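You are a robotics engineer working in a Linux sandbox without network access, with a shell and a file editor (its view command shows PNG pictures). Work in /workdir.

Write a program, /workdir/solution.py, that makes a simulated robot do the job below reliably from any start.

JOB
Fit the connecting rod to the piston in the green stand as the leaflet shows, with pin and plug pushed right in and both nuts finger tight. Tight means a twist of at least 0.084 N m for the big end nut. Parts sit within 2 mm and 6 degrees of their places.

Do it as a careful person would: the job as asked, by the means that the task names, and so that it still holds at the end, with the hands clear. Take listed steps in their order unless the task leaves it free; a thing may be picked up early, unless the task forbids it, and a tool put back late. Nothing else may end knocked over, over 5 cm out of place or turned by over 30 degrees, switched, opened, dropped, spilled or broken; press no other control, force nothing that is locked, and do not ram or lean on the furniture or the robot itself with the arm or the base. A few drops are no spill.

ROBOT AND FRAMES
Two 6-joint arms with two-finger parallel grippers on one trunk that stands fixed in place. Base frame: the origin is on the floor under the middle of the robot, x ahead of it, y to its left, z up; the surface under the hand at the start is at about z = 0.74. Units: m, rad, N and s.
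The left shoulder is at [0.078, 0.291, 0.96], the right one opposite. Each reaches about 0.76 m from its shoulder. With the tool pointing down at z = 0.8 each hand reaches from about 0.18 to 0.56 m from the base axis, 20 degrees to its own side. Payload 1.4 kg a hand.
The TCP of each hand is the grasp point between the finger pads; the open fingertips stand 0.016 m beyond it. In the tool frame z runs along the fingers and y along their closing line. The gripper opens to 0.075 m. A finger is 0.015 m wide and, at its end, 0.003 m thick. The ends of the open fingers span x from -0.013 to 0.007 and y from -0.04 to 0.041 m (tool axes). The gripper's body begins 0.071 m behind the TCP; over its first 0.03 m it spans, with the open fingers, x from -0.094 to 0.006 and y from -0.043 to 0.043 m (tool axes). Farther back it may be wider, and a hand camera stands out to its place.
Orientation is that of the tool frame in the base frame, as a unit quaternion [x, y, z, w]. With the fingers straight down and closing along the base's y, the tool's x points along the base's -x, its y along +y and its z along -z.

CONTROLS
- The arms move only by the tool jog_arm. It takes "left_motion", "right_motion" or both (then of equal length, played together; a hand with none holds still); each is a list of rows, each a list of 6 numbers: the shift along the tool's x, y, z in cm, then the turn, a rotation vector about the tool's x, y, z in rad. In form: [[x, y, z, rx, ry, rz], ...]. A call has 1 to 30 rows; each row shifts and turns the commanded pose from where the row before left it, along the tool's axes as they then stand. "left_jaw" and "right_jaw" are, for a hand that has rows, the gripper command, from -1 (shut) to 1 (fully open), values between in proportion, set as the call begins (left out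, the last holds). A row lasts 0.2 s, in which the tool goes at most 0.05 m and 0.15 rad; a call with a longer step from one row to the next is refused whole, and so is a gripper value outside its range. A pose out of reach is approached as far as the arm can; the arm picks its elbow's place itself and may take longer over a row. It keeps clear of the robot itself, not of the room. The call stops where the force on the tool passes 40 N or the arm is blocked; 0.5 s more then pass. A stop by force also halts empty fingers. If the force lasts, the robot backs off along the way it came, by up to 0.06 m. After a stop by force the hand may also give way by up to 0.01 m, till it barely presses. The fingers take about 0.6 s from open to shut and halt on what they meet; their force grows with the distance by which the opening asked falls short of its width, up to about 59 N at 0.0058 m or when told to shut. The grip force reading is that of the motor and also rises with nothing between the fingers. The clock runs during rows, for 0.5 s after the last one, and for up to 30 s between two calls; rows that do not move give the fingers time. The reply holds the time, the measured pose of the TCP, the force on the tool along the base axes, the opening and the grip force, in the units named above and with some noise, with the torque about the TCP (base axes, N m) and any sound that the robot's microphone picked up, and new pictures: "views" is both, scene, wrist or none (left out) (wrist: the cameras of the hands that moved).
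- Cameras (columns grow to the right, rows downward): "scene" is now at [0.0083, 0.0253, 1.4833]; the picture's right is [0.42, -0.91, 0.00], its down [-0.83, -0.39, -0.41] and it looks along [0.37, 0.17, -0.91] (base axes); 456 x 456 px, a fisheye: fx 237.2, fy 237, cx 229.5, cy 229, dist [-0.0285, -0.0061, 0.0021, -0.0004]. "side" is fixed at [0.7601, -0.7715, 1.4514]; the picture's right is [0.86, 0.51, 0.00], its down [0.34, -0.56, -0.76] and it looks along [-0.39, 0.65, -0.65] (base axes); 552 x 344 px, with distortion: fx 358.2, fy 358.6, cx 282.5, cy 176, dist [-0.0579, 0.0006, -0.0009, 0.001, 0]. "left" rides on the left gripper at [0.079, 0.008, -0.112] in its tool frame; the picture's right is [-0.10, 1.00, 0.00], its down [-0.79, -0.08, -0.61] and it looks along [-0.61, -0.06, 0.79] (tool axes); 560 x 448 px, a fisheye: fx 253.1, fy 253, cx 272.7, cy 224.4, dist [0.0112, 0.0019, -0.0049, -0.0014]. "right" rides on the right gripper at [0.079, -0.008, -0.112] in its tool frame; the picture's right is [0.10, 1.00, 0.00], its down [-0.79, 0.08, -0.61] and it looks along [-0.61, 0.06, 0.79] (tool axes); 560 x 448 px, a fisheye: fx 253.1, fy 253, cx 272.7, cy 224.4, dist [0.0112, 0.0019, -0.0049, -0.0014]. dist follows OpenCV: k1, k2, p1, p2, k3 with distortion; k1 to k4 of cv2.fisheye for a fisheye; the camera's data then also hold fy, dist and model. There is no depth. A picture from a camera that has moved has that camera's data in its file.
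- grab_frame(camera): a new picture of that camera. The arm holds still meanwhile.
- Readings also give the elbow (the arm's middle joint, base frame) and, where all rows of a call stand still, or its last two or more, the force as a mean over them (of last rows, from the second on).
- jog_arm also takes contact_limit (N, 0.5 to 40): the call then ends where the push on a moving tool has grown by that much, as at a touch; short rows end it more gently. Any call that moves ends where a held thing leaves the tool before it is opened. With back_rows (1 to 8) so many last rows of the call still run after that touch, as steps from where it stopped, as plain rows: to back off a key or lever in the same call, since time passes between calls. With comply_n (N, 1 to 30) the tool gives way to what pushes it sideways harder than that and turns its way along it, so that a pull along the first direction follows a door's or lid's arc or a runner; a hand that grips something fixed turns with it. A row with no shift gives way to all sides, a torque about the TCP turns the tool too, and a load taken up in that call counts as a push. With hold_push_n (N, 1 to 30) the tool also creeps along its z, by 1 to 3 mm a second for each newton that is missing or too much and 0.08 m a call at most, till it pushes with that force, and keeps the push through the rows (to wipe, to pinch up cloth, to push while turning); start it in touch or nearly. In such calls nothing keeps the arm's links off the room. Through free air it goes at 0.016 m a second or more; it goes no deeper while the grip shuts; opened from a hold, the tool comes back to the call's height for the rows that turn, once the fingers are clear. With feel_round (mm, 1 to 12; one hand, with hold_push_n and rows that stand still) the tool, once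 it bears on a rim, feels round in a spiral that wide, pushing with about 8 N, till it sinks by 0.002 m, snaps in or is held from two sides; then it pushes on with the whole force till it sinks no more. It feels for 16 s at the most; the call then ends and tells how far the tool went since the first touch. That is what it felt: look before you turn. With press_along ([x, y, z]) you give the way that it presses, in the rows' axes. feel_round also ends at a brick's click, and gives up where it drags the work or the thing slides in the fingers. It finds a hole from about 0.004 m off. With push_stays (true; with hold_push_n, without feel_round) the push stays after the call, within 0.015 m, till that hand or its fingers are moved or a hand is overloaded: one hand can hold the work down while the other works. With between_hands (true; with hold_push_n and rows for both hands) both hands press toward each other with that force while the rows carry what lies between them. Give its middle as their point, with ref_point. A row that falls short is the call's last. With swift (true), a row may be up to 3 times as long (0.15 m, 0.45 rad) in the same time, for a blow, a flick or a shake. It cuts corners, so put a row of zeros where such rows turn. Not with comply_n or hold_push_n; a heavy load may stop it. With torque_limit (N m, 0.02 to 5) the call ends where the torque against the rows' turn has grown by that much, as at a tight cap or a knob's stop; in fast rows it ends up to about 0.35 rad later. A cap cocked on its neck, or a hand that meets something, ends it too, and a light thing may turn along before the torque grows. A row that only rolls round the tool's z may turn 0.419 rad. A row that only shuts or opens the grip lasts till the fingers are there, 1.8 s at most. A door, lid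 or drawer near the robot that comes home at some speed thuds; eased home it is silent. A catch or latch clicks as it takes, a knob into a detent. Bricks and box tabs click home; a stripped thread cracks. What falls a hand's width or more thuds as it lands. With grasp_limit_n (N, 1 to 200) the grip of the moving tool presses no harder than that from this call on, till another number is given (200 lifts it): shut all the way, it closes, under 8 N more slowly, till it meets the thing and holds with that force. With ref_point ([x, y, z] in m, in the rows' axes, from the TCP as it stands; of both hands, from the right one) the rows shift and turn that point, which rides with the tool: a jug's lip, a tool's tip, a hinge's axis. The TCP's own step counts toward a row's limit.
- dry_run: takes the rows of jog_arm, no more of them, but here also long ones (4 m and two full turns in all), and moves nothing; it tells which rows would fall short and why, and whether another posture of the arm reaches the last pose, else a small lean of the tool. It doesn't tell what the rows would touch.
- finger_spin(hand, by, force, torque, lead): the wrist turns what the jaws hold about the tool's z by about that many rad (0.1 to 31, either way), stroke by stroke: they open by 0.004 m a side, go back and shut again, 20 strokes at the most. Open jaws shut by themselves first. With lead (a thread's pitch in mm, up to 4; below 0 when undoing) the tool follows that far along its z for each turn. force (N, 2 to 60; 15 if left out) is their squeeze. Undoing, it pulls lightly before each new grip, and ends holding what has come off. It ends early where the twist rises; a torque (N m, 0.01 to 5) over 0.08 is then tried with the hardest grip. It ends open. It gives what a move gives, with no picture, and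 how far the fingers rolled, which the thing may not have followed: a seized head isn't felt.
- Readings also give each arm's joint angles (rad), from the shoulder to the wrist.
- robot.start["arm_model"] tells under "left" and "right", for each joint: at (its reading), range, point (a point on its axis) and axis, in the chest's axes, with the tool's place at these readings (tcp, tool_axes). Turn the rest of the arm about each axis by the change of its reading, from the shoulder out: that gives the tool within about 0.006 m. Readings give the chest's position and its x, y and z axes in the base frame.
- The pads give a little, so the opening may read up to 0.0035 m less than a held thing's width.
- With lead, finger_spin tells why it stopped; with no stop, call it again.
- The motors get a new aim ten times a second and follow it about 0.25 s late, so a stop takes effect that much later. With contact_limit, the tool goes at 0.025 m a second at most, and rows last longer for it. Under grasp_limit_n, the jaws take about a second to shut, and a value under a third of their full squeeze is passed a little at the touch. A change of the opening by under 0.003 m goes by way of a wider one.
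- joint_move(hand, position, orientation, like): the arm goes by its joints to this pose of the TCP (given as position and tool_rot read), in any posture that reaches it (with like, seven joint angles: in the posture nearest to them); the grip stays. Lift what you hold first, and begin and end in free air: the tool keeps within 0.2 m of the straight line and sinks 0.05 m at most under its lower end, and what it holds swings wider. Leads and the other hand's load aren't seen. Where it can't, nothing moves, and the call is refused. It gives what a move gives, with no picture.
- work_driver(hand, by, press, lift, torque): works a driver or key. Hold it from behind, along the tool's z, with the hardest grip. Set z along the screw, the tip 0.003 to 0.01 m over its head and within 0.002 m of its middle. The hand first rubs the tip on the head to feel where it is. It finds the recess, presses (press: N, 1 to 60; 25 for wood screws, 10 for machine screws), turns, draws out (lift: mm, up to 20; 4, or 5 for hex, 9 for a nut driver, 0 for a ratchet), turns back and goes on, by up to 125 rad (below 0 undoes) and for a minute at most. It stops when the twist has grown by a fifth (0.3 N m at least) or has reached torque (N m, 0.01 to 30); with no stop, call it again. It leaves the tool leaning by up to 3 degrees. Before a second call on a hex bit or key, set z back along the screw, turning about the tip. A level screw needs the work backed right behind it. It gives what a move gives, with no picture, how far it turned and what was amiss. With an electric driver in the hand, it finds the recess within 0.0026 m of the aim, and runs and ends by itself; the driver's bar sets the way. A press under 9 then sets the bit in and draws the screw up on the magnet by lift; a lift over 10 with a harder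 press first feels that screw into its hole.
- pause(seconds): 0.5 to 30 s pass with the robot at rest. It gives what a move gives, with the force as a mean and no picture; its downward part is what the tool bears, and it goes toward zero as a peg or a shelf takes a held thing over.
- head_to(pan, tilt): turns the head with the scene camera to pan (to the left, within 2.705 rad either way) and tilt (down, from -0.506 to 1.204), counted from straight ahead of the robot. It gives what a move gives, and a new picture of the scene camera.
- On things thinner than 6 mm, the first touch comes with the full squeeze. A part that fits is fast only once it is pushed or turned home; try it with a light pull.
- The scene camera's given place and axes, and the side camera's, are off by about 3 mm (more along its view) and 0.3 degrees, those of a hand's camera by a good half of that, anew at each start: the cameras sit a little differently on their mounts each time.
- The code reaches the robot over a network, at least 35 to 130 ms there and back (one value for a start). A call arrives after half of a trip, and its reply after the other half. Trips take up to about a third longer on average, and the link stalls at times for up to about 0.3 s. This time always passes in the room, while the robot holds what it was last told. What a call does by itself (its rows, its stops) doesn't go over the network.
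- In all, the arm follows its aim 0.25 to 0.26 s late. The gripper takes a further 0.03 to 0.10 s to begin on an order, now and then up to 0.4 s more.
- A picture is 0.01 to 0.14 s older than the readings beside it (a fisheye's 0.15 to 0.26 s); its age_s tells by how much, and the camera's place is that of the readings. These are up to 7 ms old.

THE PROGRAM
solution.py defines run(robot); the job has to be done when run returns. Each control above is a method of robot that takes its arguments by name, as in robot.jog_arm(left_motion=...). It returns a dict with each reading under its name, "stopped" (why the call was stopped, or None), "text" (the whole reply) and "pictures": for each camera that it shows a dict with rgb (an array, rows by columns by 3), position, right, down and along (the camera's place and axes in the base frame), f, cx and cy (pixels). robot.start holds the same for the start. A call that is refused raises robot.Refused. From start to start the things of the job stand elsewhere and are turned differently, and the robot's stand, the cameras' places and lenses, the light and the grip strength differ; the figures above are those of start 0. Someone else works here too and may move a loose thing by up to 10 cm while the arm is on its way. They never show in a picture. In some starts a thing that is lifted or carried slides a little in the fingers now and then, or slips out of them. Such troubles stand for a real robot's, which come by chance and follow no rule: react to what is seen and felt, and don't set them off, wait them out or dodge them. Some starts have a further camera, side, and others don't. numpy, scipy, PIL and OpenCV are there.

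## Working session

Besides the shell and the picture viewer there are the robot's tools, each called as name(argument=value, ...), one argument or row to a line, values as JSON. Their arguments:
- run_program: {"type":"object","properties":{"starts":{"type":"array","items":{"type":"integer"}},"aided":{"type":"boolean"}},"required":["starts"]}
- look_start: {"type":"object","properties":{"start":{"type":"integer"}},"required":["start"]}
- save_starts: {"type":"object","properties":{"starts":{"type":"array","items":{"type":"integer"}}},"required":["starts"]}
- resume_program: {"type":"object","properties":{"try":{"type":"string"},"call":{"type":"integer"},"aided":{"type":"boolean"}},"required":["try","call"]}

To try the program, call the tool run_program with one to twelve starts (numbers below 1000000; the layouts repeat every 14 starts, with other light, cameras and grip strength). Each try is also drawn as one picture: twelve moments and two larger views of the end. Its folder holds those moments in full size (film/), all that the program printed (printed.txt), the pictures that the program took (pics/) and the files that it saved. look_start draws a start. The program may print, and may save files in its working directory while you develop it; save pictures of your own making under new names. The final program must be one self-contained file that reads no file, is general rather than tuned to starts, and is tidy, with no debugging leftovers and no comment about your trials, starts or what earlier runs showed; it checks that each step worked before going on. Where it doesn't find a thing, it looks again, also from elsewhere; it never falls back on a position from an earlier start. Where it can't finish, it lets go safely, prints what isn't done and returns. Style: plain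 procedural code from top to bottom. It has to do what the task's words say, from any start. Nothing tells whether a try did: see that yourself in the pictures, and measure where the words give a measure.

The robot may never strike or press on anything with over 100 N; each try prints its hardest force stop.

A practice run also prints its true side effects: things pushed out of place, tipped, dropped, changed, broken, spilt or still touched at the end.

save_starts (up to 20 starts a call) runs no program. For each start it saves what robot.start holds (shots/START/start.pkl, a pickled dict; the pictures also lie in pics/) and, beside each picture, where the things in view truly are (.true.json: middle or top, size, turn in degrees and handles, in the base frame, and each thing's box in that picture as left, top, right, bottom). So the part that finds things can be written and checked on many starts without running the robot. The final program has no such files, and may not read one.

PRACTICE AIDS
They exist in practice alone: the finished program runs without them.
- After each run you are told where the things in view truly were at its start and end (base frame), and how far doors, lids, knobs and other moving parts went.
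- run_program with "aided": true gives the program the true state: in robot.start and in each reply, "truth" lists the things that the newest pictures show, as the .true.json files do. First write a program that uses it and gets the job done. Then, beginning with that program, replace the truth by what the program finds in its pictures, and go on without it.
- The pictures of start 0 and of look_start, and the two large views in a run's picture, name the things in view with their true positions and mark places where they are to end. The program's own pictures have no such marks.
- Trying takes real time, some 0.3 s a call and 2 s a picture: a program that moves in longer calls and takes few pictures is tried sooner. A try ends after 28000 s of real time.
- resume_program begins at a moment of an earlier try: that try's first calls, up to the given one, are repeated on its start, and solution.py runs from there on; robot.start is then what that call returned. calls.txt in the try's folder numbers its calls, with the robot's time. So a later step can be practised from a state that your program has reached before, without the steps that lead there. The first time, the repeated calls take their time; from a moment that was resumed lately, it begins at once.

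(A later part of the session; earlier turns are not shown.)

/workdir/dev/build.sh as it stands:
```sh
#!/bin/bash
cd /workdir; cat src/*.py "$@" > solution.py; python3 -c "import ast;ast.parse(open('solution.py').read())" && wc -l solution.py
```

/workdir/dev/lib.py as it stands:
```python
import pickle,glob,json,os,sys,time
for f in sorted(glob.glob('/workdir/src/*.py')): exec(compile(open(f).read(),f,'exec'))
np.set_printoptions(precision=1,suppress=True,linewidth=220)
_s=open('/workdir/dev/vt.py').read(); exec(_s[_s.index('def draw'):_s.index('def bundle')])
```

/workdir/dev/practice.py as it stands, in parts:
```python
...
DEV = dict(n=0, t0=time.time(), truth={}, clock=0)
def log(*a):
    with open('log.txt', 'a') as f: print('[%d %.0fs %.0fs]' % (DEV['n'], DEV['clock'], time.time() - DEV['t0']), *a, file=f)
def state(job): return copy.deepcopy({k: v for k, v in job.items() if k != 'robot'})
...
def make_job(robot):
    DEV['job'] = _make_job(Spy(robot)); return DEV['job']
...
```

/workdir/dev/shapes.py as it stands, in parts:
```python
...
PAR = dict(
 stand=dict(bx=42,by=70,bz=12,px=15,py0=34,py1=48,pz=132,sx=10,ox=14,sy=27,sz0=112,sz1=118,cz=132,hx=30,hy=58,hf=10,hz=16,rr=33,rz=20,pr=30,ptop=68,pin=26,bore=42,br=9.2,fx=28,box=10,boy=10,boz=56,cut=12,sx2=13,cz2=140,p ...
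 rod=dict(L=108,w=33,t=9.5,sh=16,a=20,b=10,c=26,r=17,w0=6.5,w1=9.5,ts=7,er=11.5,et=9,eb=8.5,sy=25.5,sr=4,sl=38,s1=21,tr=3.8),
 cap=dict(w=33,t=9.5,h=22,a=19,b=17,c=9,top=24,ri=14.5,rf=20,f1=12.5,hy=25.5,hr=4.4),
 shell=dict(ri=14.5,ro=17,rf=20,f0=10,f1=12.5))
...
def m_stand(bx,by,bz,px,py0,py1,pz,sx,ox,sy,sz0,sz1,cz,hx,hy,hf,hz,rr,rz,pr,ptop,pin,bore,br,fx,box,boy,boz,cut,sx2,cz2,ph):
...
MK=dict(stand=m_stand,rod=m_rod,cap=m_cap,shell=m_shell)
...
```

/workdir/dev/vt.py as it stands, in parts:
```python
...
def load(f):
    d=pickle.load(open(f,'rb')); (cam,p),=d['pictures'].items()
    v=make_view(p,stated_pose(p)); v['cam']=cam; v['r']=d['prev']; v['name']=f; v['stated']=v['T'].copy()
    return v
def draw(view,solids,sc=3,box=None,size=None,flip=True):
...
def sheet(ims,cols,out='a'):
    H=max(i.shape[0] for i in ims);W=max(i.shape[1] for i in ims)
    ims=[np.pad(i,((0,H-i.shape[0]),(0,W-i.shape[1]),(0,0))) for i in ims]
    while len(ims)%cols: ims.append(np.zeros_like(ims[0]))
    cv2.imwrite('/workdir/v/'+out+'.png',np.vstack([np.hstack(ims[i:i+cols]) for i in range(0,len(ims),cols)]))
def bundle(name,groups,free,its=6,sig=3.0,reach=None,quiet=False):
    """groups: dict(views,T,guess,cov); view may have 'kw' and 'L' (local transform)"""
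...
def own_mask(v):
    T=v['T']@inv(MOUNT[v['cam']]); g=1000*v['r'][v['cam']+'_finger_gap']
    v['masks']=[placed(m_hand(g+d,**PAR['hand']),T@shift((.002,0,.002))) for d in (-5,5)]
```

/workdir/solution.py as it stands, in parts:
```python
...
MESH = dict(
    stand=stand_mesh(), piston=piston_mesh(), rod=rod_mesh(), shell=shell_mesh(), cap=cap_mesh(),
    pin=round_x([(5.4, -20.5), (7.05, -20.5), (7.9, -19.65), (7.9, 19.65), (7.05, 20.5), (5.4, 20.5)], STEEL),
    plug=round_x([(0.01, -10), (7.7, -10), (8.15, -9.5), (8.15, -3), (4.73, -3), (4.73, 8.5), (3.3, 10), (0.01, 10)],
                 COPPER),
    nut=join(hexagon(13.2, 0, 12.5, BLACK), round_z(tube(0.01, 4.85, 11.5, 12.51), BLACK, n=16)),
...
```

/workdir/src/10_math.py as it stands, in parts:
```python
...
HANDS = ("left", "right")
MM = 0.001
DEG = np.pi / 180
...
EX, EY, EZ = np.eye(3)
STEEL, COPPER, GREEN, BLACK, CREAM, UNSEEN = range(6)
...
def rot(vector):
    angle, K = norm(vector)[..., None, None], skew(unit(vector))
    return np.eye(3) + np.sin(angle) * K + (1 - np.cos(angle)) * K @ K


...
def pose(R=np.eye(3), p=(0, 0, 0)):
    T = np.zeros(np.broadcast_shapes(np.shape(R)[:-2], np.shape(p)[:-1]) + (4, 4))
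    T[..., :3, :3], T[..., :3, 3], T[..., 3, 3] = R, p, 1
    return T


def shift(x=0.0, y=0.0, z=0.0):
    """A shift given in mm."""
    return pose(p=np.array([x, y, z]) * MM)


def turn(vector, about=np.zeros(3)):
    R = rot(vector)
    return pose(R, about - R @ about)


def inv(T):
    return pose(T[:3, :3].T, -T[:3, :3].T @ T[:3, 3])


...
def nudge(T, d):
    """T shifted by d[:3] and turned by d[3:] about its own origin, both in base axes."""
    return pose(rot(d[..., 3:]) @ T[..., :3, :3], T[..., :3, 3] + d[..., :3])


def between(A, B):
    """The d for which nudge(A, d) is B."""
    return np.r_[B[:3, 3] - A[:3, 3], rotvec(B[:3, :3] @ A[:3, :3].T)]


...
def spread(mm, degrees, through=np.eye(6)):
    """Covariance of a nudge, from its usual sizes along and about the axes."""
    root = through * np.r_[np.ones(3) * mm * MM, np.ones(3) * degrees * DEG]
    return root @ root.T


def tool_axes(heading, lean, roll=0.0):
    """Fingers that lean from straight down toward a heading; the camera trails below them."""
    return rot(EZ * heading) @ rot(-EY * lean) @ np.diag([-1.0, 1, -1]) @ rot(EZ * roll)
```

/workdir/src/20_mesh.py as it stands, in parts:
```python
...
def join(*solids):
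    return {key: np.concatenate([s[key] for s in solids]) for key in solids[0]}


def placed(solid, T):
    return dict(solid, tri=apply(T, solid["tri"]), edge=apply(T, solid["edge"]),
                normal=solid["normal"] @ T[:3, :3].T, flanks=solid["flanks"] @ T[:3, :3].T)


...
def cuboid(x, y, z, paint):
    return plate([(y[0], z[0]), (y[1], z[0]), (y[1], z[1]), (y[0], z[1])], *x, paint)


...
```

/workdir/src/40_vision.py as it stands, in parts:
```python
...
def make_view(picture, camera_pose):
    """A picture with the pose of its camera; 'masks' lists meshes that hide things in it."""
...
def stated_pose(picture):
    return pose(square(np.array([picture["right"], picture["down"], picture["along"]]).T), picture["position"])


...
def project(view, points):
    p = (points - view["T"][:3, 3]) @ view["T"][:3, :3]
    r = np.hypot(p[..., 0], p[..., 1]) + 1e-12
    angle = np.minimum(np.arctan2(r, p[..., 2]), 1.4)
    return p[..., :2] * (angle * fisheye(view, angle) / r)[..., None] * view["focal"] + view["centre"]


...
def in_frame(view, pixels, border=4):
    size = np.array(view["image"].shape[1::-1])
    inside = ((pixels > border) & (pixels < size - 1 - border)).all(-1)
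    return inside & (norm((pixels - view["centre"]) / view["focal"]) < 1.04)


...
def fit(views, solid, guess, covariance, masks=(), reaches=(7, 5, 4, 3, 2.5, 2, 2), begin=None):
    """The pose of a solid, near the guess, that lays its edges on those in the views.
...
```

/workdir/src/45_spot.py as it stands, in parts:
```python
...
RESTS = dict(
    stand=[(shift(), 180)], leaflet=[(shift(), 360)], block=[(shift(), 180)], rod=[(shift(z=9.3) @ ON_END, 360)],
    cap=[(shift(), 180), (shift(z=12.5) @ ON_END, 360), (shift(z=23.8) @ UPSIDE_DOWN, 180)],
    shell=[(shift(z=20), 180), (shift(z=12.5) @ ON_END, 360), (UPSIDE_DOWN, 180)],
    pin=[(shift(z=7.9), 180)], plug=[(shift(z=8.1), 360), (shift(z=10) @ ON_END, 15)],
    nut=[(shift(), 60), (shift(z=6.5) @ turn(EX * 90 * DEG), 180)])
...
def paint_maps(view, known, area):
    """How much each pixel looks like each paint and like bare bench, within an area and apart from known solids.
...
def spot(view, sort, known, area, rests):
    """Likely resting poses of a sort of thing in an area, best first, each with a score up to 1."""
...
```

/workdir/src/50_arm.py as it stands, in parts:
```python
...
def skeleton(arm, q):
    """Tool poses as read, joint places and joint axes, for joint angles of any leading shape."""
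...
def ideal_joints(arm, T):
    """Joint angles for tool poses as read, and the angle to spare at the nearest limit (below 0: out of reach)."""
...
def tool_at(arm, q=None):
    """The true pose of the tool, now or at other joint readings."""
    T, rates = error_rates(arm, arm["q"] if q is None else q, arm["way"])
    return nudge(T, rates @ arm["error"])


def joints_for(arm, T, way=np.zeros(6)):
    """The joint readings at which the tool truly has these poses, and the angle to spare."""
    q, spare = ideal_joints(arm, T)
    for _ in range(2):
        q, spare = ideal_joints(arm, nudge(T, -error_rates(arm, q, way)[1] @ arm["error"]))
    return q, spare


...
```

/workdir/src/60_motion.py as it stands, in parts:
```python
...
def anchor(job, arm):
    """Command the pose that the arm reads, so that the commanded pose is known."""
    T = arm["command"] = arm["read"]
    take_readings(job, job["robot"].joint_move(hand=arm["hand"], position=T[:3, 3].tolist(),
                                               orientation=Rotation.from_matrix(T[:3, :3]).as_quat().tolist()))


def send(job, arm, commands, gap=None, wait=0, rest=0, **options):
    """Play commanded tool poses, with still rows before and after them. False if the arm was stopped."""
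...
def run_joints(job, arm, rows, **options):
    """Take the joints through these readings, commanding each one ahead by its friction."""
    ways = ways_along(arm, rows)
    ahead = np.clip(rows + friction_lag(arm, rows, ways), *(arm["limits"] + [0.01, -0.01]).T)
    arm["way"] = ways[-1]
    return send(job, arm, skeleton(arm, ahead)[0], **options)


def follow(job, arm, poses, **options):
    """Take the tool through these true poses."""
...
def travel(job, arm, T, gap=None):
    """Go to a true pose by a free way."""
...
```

```bash
cd /workdir; cat >> src/45_spot.py <<'E'
def best_fit(view, solid, guesses, covariance, masks, random, rounds):
    """The best of many fits that begin near the guesses, or near the best one so far."""
    fits = [fit([view], solid, T, covariance, masks) for T in guesses]
    for _ in range(rounds):
        T = nudge(max(fits, key=lambda f: f[2])[0], random.multivariate_normal(np.zeros(6), covariance))
        fits.append(fit([view], solid, T, covariance, masks))
    T, _, score = max(fits, key=lambda f: f[2], default=(None, None, 0.0))
    return T, score


E
cat > dev/t3.py <<'E'
from lib import *
ims=[]; rng=np.random.default_rng(0)
for s in range(12):
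    d=pickle.load(open(f'../runs/007_start{s}/p{ {3:6}.get(s,10):04d}.pkl','rb')); p=d['pictures']['scene']; v=make_view(p,stated_pose(p))
    known=[]; area=(shift(500,0,740),(.3,.5)); out=[]; t0=time.time()
    for sort in ('stand','leaflet','block','rod','shell','cap','nut','nut'):
        f=spot(v,sort,known,area if sort!='leaflet' else (ST@shift(600,0),(.5,1.)),RESTS[sort][:1])
        if sort=='cap': mp,be=paint_maps(v,known,area)
        if not f: out.append(sort+' none'); continue
        if sort=='stand': T,sc=best_fit(v,join(MESH['stand'],MESH['piston']),[x[1] for x in f[:3]],spread([12,12,.01],[.01,.01,6]),[],rng,8)
        elif sort=='leaflet': T,sc=best_fit(v,MESH[sort],[x[1] for x in f[:3]],spread([25,25,.01],[.01,.01,6]),known,rng,15)
        else: T,I,sc=fit([v],MESH[sort],f[0][1],spread([10,10,.01],[.01,.01,8]),known,reaches=(3,2.5,2,2))
        known.append(placed(MESH[sort],T))
        if sort=='stand': known.append(placed(MESH['piston'],T)); ST=T if T[:2,0]@T[:2,3]>0 else T@turn(EZ*np.pi); area=(ST@shift(-70),(.29,.48))
        out.append('%s %.2f(%.2f)/%.2f'%(sort[:3],f[0][0],f[1][0] if len(f)>1 else 0,sc))
        if sort=='leaflet': T=inv(ST)@T
        if sort in('stand','leaflet'): out.append('%s %.0f'%(T[:2,3]*1e3,np.degrees(np.arctan2(T[1,0],T[0,0]))))
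    print(s,'%.0fs'%(time.time()-t0),' '.join(out))
    if s in (3,4,5):
        ims.append(draw(v,known,box=(100,100,400,320),sc=1.7,flip=False)); ims.append(cv2.resize(np.uint8(np.dstack([be,mp[STEEL],mp[BLACK]])*255)[100:320,100:400],None,fx=1.7,fy=1.7))
sheet(ims,2)
E
cd dev; python3 t3.py
```

```text
0 2s sta 0.36(0.35)/0.78 [564.8   8.2] -0 lea 0.40(0.30)/0.80 [ 138.  -238.2] -2 blo 0.88(0.81)/0.83 rod 0.67(0.32)/0.72 she 0.59(0.00)/0.81 cap 0.67(0.00)/0.67 nut 0.66(0.49)/0.74 nut 0.49(0.13)/0.80
1 2s sta 0.27(0.00)/0.68 [576.4  -0.2] 0 lea 0.21(0.21)/0.76 [  94.6 -300.2] -4 blo 0.92(0.87)/0.76 rod 0.64(0.32)/0.69 she 0.35(0.00)/0.80 cap 0.65(0.50)/0.66 nut 0.64(0.50)/0.76 nut 0.50(0.29)/0.88
2 2s sta 0.24(0.18)/0.70 [571.5  98.2] -179 lea 0.38(0.38)/0.79 [ 123.1 -243.1] -1 blo 0.84(0.81)/0.81 rod 0.60(0.29)/0.61 she 0.53(0.00)/0.83 cap 0.47(0.00)/0.43 nut 0.63(0.45)/0.84 nut 0.46(0.10)/0.80
3 3s sta 0.36(0.36)/0.77 [ 552.6 -345.1] 135 lea 0.35(0.35)/0.56 [ 137.5 -222.5] -176 blo 0.87(0.86)/0.87 rod 0.28(0.23)/0.22 shell none cap 0.15(0.14)/0.23 nut 0.04(0.04)/0.37 nut 0.06(0.06)/0.75
4 3s sta 0.35(0.32)/0.77 [543.9 269.2] 45 lea 0.31(0.29)/0.84 [ 149.  -320.7] 3 blo 0.91(0.87)/0.81 rod 0.67(0.27)/0.72 she 0.38(0.00)/0.71 cap 0.24(0.16)/0.30 nut 0.02(0.00)/0.58 nut 0.02(0.00)/0.56
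5 2s sta 0.35(0.34)/0.73 [569.7   3. ] -0 lea 0.21(0.20)/0.76 [  92.3 -329. ] -13 blo 0.80(0.78)/0.82 rod 0.66(0.34)/0.67 she 0.56(0.00)/0.77 cap 0.64(0.18)/0.71 nut 0.48(0.45)/0.78 nut 0.45(0.00)/0.82
6 2s sta 0.35(0.34)/0.71 [578.4  -3.6] -1 lea 0.24(0.19)/0.70 [ 104.4 -320.2] 1 blo 0.83(0.78)/0.77 rod 0.68(0.32)/0.62 she 0.38(0.00)/0.53 cap 0.77(0.11)/0.57 nut 0.65(0.54)/0.83 nut 0.54(0.00)/0.62
7 2s sta 0.26(0.25)/0.73 [624.  151.8] -0 lea 0.45(0.43)/0.77 [ 125.2 -260.2] 2 blo 0.93(0.89)/0.80 rod 0.55(0.32)/0.68 she 0.51(0.00)/0.66 cap 0.69(0.00)/0.69 nut 0.56(0.52)/0.87 nut 0.52(0.00)/0.92
8 2s sta 0.31(0.30)/0.79 [576.4   3.2] -0 lea 0.26(0.21)/0.78 [ 100.7 -193.9] -8 blo 0.85(0.85)/0.85 rod 0.63(0.34)/0.61 she 0.37(0.00)/0.80 cap 0.77(0.04)/0.61 nut 0.75(0.71)/0.81 nut 0.72(0.14)/0.85
9 2s sta 0.32(0.20)/0.71 [579.3 100.3] -1 lea 0.23(0.23)/0.46 [ 175.6 -505.3] 72 blo 0.88(0.85)/0.82 rod 0.62(0.32)/0.67 she 0.57(0.03)/0.61 cap 0.26(0.23)/0.27 nut 0.70(0.65)/0.88 nut 0.65(0.41)/0.90
10 2s sta 0.29(0.29)/0.75 [619.6 -48.2] -0 lea 0.26(0.25)/0.79 [ 105.4 -357.3] 13 blo 0.85(0.81)/0.83 rod 0.64(0.30)/0.75 she 0.46(0.00)/0.82 cap 0.69(0.42)/0.72 nut 0.61(0.58)/0.84 nut 0.59(0.00)/0.80
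11 2s sta 0.31(0.30)/0.81 [571.8   1.3] 0 lea 0.38(0.28)/0.73 [ 131.2 -232.5] -6 blo 0.78(0.74)/0.82 rod 0.59(0.41)/0.67 she 0.46(0.00)/0.81 cap 0.65(0.03)/0.65 nut 0.74(0.53)/0.86 nut 0.53(0.00)/0.82
```

View /workdir/v/a.png

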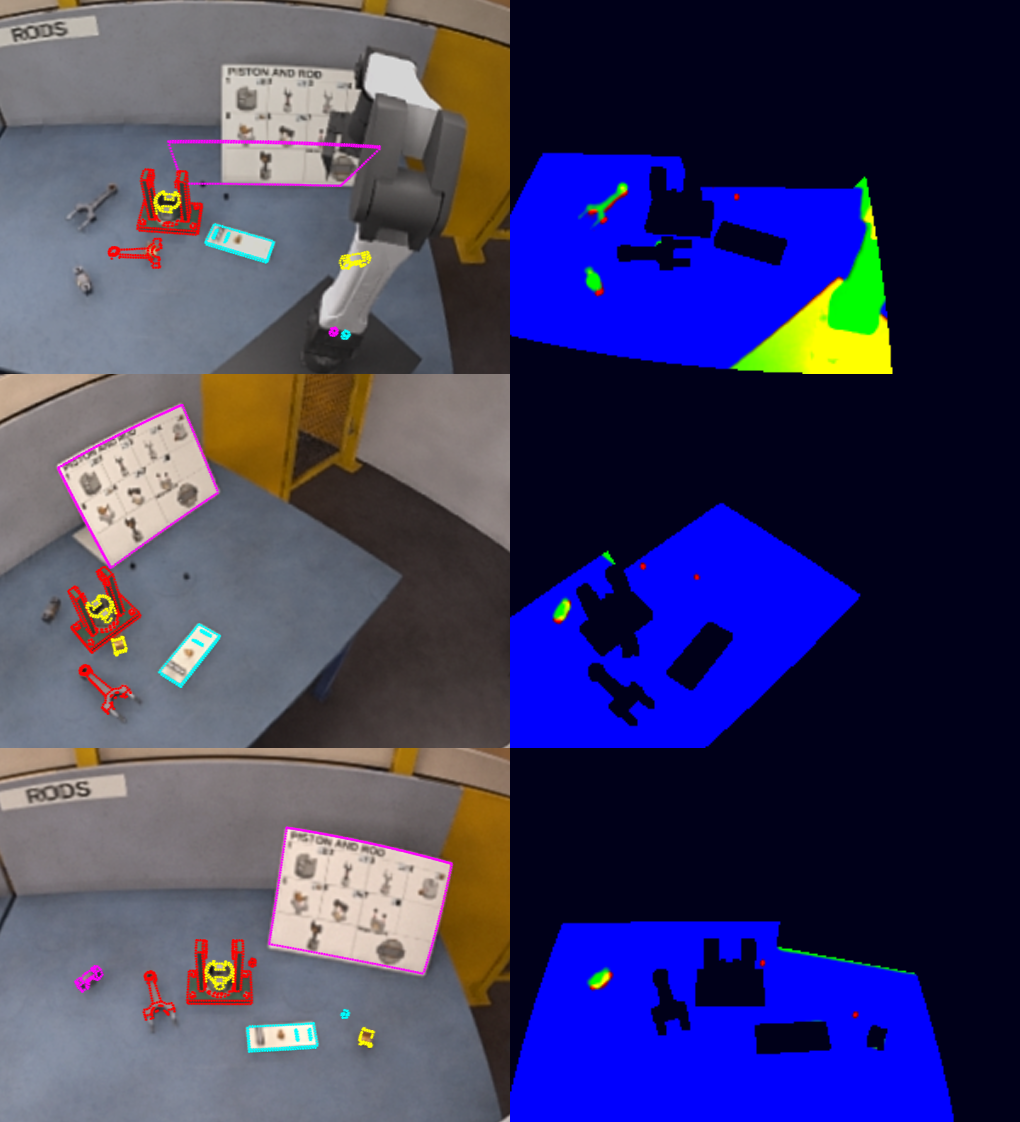

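```bash
cd /workdir/dev; cat > p5.py <<'E'
from vt import *
import vt
F=pickle.load(open('standfits2.pkl','rb')); ST=shift((.57,0,.74))
def m_leaf(w,L,lean,z0,t): return placed(cuboid((0,t),(-w,w),(0,L),CREAM),shift((0,0,z0*MM))@turn(EY*lean/4*DEG))
MK['leaf']=m_leaf; PAR['leaf']=dict(w=210,L=297,lean=28*4,z0=2,t=3)
V=[]
for f,(T,I,sc) in F.items():
    if sc<.7: continue
    v=load(f); own_mask(v); A=ST@inv(T); v['T']=A@v['T']; v['masks']=[placed(m,A) for m in v['masks']]
    if in_frame(v,project(v,np.array([[.71,-.03,.74],[.71,-.3,.74],[.8,-.03,.9]]))).all(): V.append(v)
print(len(V)); T=pose(rot(EZ*-2*DEG),(.708,-.24,.74))
G=[dict(views=V,T=T,guess=T,cov=spread([20,20,.001],[.001,.001,5]),masks=[placed(m_stand(**PAR['stand']),ST)])]
for rc in (9,6,4,2): bundle('leaf',G,['w','L','lean','z0'],3,sig=5,reach=rc)
print(G[0]['T'][:3,3]*1e3)
V.sort(key=lambda v:-v['T'][1,3])
sheet([draw(v,[placed(m_leaf(**PAR['leaf']),G[0]['T'])],size=(500,400)) for v in (V[0],V[-1])],2)
E
python3 p5.py
```

```text
119
leaf score 0.824 w=210.94 L=302.03 lean=121.24 z0=5.00 t=3.00
leaf score 0.840 w=210.98 L=302.32 lean=121.21 z0=5.01 t=3.00
leaf score 0.845 w=210.99 L=302.36 lean=121.15 z0=5.02 t=3.00
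leaf score 0.846 w=211.00 L=302.29 lean=121.05 z0=5.03 t=3.00
[ 702.36 -240.05  740.  ]
```

```bash
cd /workdir; cat > dev/x1.py <<'E'
def run(robot):
    job = make_job(robot); robot = job['robot']
    for h in HANDS: anchor(job, job[h])
    arm = job['right']; rng = job['random']; D = []
    def rec(tag, *a): D.append((tag, arm['q'].copy(), ideal_joints(arm, arm['command'])[0], arm['read'].copy(), DEV['last']['right_joint angles'], *a))
    for k in range(6):
        T = pose(tool_axes(20 * DEG, 48 * DEG), np.array([.58, -.13, .93]) + rng.normal(0, .01, 3))
        travel(job, arm, shift(-10, 0, 20) @ T, gap=0)
        way = np.sign(rng.normal(size=6)); goal = joints_for(arm, T, way)[0]
        for mode, prof in enumerate(([.6, 1, .8, .6, .4, .2, 0], [1, 1, .5, 0], [.6, 1, .8, .6, .45, .3, .2, .12, .06, .02, 0])):
            for i in range(4):
                g = goal + rng.normal(0, .002, 6)
                run_joints(job, arm, g - np.array(prof)[:, None] * way * [0.012, 0.02, 0.025, 0.025, 0.025, 0.025]); rec(('A', k, mode), g)
        for i in range(6):
            run_joints(job, arm, np.array([goal + [0, -.03 * (i % 2 == 0), 0, 0, 0, 0]]) if i < 2 else np.array([goal])); rec(('B', k, i), goal)
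        send(job, arm, [], rest=10); rec(('W', k, 0), goal); send(job, arm, [], rest=10); rec(('W', k, 1), goal)
    pickle.dump((state(job), D), open('D.pkl', 'wb'))
    T = pose(tool_axes(0, 45 * DEG), (.55, -.35, .765)); travel(job, arm, T, gap=0)
    for dz in list(range(0, 56, 5)):
        follow(job, arm, [shift(z=-dz) @ T], rest=4)
        log('press', dz, between(T, tool_at(arm)) * 1e3, (ideal_joints(arm, arm['command'])[0] - arm['q']) * 1e3, DEV['last']['right_mean force'])
    for dy in list(range(0, 40, 6)):
        follow(job, arm, [shift(0, dy, -30) @ T], rest=4)
        log('side', dy, between(T, tool_at(arm)) * 1e3, (ideal_joints(arm, arm['command'])[0] - arm['q']) * 1e3, DEV['last']['right_mean force'])
    follow(job, arm, [shift(z=30) @ T])
E
dev/build.sh dev/practice.py dev/x1.py; python3 dev/fake.py 2 | tail -3
```

```text
1062 solution.py
[146 167s 0s] side 24 [ -2.2  25.  -23.8   0.8   2.7 -10.2] [ 0.  0. -0.  0.  0.  0.] 0
[147 168s 0s] side 30 [  5.3  30.6 -32.6   0.1 -11.9 -10.2] [ 0.  0. -0.  0.  0.  0.] 0
[148 169s 0s] side 36 [ -2.2  36.9 -23.8   0.7   2.6 -10.2] [ 0.  0. -0.  0.  0.  0.] 0
```

run_program(
  starts=[2],
  aided=true,
)

```text
start 2: the program ran to its end; ended at 254 s after 149 calls; force stops 2, the hardest at 47 N; side effects: none; picture: runs/008_start2/film.png
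truly, at the start (base frame, m): connecting rod middle [0.411, 0.254, 0.749], turned -76.0 degrees; gudgeon pin middle [0.365, -0.002, 0.758], turned -65.0 degrees; pin plug middle [0.385, -0.043, 0.758], turned -65.0 degrees; bearing shell middle [0.309, 0.02, 0.75], turned -62.0 degrees; rod cap middle [0.493, 0.14, 0.752], turned 133.0 degrees; big end nut middle [0.551, -0.01, 0.746], turned -55.0 degrees; big end nut middle [0.621, -0.073, 0.746], turned 149.0 degrees; pin block middle [0.386, -0.047, 0.747], turned -65.0 degrees; engine piston middle [0.57, 0.1, 0.781], turned -90.0 degrees
truly, at the end (base frame, m): connecting rod middle [0.411, 0.254, 0.749], turned -76.0 degrees; gudgeon pin middle [0.365, -0.002, 0.758], turned -65.0 degrees; pin plug middle [0.385, -0.043, 0.758], turned -65.0 degrees; bearing shell middle [0.309, 0.02, 0.75], turned -62.0 degrees; rod cap middle [0.493, 0.14, 0.752], turned 133.0 degrees; big end nut middle [0.551, -0.01, 0.746], turned -55.0 degrees; big end nut middle [0.621, -0.073, 0.746], turned 149.0 degrees; leaflet middle [0.791, -0.142, 0.873], turned -91.0 degrees; engine piston middle [0.57, 0.1, 0.781], turned -90.0 degrees; pin block middle [0.386, -0.047, 0.747], turned -65.0 degrees
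```

```bash
cd /workdir/dev; cut -c1-170 ../runs/008_start2/log.txt; cat > a6.py <<'E'
from lib import *
job,D=pickle.load(open('../runs/008_start2/D.pkl','rb')); arm=job['right']
for mode in range(3):
    E=np.array([[np.r_[d[1]-d[5],between(skeleton(arm,d[5])[0],d[3])[:3]] for d in D if d[0]==('A',k,mode)] for k in range(6)])*1e3
    print(mode,'within',np.sqrt(E.var(1,ddof=1).mean(0)),'mean rms',np.sqrt((E.mean(1)**2).mean(0)))
for d in D:
    if d[0][0] in 'BW' and d[0][1]<2: print(d[0],(d[1]-d[5])*1e3,between(skeleton(arm,d[5])[0],d[3])[:3]*1e3)
E
python3 a6.py
```

```text
[130 226s 227s] press 0 [ 0.7 -1.  -0.6  0.3  2.6 -5.7] [  1.1 -28.3  17.6 -20.9 -13.3   7.1] [1.85, -0.54, -1.02]
[131 227s 228s] press 5 [ 1.5 -1.  -4.   1.1 -2.6 -0.9] [  6.3  18.6  16.7 -18.5  -7.8 -10. ] [0.36, -0.41, 1.6]
[132 229s 230s] press 10 [ 0.8 -1.  -6.5 -2.1 -2.   0.9] [  5.7  28.   13.4 -25.    5.6  -7.2] [-2.74, -0.42, 4.96]
[133 230s 231s] press 15 [ 0.6 -0.7 -7.1 -2.5 -0.2 -0.3] [  4.7  41.9  13.4 -40.6   8.1  11.8] [-5.56, -0.32, 8.2]
[134 232s 233s] press 20 [ 0.6 -0.9 -7.6 -0.9 -0.1 -2.4] [  5.1  55.7  12.7 -53.8  -2.9  10.2] [-8.43, -0.34, 12.13]
[135 234s 235s] press 25 [ 0.9 -0.6 -8.2  0.6 -0.  -2.6] [  4.9  68.8  13.  -67.3 -10.6   6.4] [-11.19, -0.67, 15.48]
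[136 235s 236s] press 30 [ 0.6 -0.8 -8.9 -0.4 -0.  -3.2] [  5.   82.8  10.3 -78.6 -11.6  -7.8] [-14.25, -0.08, 20.0]
[137 237s 238s] press 35 [ 0.5 -0.9 -9.4  0.   0.7 -3.5] [  5.2  97.2 -11.7 -92.1 -11.5 -12.1] [-19.88, 0.46, 23.91]
[138 238s 241s] press 40 [  0.8  -0.7 -10.    1.9   9.9  -2.7] [   5.2  110.1   -9.2 -122.9  -10.3  -12. ] [-23.61, 0.97, 27.67]
[139 240s 243s] press 45 [  1.2  -0.7 -10.9   1.8   8.9  -2.7] [   5.   122.7   15.4 -132.7  -10.5  -12.2] [-21.85, 0.43, 31.12]
[140 241s 244s] NOTE jog_arm stopped in row 3 (right hand): the force on the tool passed its limit at 44 N (the readings are from after the stop); the commanded pose is n
[140 241s 244s] press 50 [ 3.6 -2.2 -6.9  0.  -6.2 -3.5] [0. 0. 0. 0. 0. 0.] [-23.23, 0.17, 33.15]
[141 242s 245s] NOTE jog_arm stopped in row 4 (right hand): the force on the tool passed its limit at 47 N (the readings are from after the stop); the commanded pose is n
[141 242s 245s] press 55 [ 3.7 -2.3 -6.4  0.7 -5.3 -3. ] [0. 0. 0. 0. 0. 0.] [-23.95, 0.71, 31.05]
[142 244s 246s] NOTE jog_arm None stops so far: 2, the hardest at 47 N
[142 244s 246s] side 0 [  3.6  -1.7  -9.4  -2.9 -15.4  -1.4] [  6.4  75.2  10.1 -55.3   9.4  -8.6] [-14.96, -0.35, 22.41]
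[143 245s 248s] NOTE jog_arm None stops so far: 2, the hardest at 47 N
[143 245s 248s] side 6 [  3.8  -1.   -9.1  -7.4 -19.8 -15.1] [ 14.8  74.6   8.6 -48.2   3.1  11.1] [-15.68, -0.79, 23.95]
[144 247s 249s] NOTE jog_arm None stops so far: 2, the hardest at 47 N
[144 247s 249s] side 12 [  3.6   0.5  -9.  -24.6 -21.6 -26.2] [ 17.5  75.    6.  -43.  -15.1  17.5] [-15.38, -1.27, 23.52]
[145 248s 251s] NOTE jog_arm None stops so far: 2, the hardest at 47 N
[145 248s 251s] side 18 [  3.5   1.7  -8.8 -32.3 -21.6 -34.6] [ 24.7  75.1  -9.9 -43.7 -40.9  22.4] [-18.41, -2.09, 23.6]
[146 250s 253s] NOTE jog_arm None stops so far: 2, the hardest at 47 N
[146 250s 253s] side 24 [  3.7   2.4  -8.9 -45.8 -21.1 -44.3] [ 30.8  73.6 -17.8 -43.9 -53.   29.8] [-19.27, -2.8, 23.27]
[147 251s 255s] NOTE jog_arm None stops so far: 2, the hardest at 47 N
[147 251s 255s] side 30 [  3.8   3.5  -8.8 -62.3 -19.2 -57.2] [ 34.   72.8 -15.1 -46.8 -71.9  35. ] [-18.39, -3.73, 22.5]
[148 253s 257s] NOTE jog_arm None stops so far: 2, the hardest at 47 N
[148 253s 257s] side 36 [  4.1   4.7  -8.5 -81.8 -18.  -73.5] [ 35.3  71.6   5.5 -49.7 -96.6  38.7] [-14.0, -4.26, 19.52]
[149 254s 257s] NOTE jog_arm None stops so far: 2, the hardest at 47 N
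0 within [0.9 2.8 6.2 5.1 2.4 1.9 0.7 0.5 0.9] mean rms [4.  2.3 4.3 3.7 3.5 0.8 0.4 2.2 0.9]
1 within [2.4 2.7 5.7 4.3 3.4 2.5 0.9 1.  1.2] mean rms [4.1 2.3 4.7 4.8 3.2 0.7 1.  2.5 1.5]
2 within [1.2 1.4 3.5 4.  2.3 1.8 0.4 0.8 0.7] mean rms [3.4 3.1 4.6 3.9 4.1 1.6 0.7 1.9 1. ]
('B', 0, 0) [  0.1 -22.7  -5.9   7.7   1.3  -1.8] [ 0.2 -0.2 13.2]
('B', 0, 1) [ 1.  -0.2 -2.3 -1.   2.2  4.3] [0.6 0.6 1.2]
('B', 0, 2) [-0.3  2.7  1.5 -4.8 -0.5  0.3] [ 0.5  0.1 -1.3]
('B', 0, 3) [-0.5  2.4 -2.9  7.2 -0.1 -6.4] [-0.5 -0.7 -1.2]
('B', 0, 4) [ 0.6  1.1 -2.7  3.2  0.9 -1.7] [0.  0.1 0. ]
('B', 0, 5) [ 0.4  1.2 -0.5 -2.1 -0.2  0.4] [ 0.4  0.4 -0.1]
('W', 0, 0) [ 0.5  0.5  0.6 -2.5 -0.1  0.5] [ 0.2  0.4 -0.1]
('W', 0, 1) [ 0.8  0.1  0.7 -2.3  0.1  0.7] [0.1 0.5 0. ]
('B', 1, 0) [  3.2 -20.8  -6.4   2.5  -2.9  -3.2] [ 0.6  2.3 12.9]
('B', 1, 1) [  4.4  -1.1   4.9 -10.9   0.3   1.9] [0.1 2.5 0.3]
('B', 1, 2) [  4.7   1.2   8.9 -10.7   1.7   1.7] [-0.9  2.1 -2.5]
('B', 1, 3) [ 3.8  2.2 -1.8 -3.2 -0.5 -2.8] [0.4 2.2 0.1]
('B', 1, 4) [ 3.6 -0.5 -1.6 -2.6 -0.4 -3. ] [0.3 2.  1.3]
('B', 1, 5) [ 3.8  0.1 -2.  -0.9  0.3  3.7] [0.  2.2 0.9]
('W', 1, 0) [ 3.6 -0.3 -1.  -1.5  0.2  3.6] [-0.1  2.1  0.8]
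('W', 1, 1) [ 3.2 -0.7  0.4 -2.5 -0.1  3.3] [-0.2  1.9  0.6]
```

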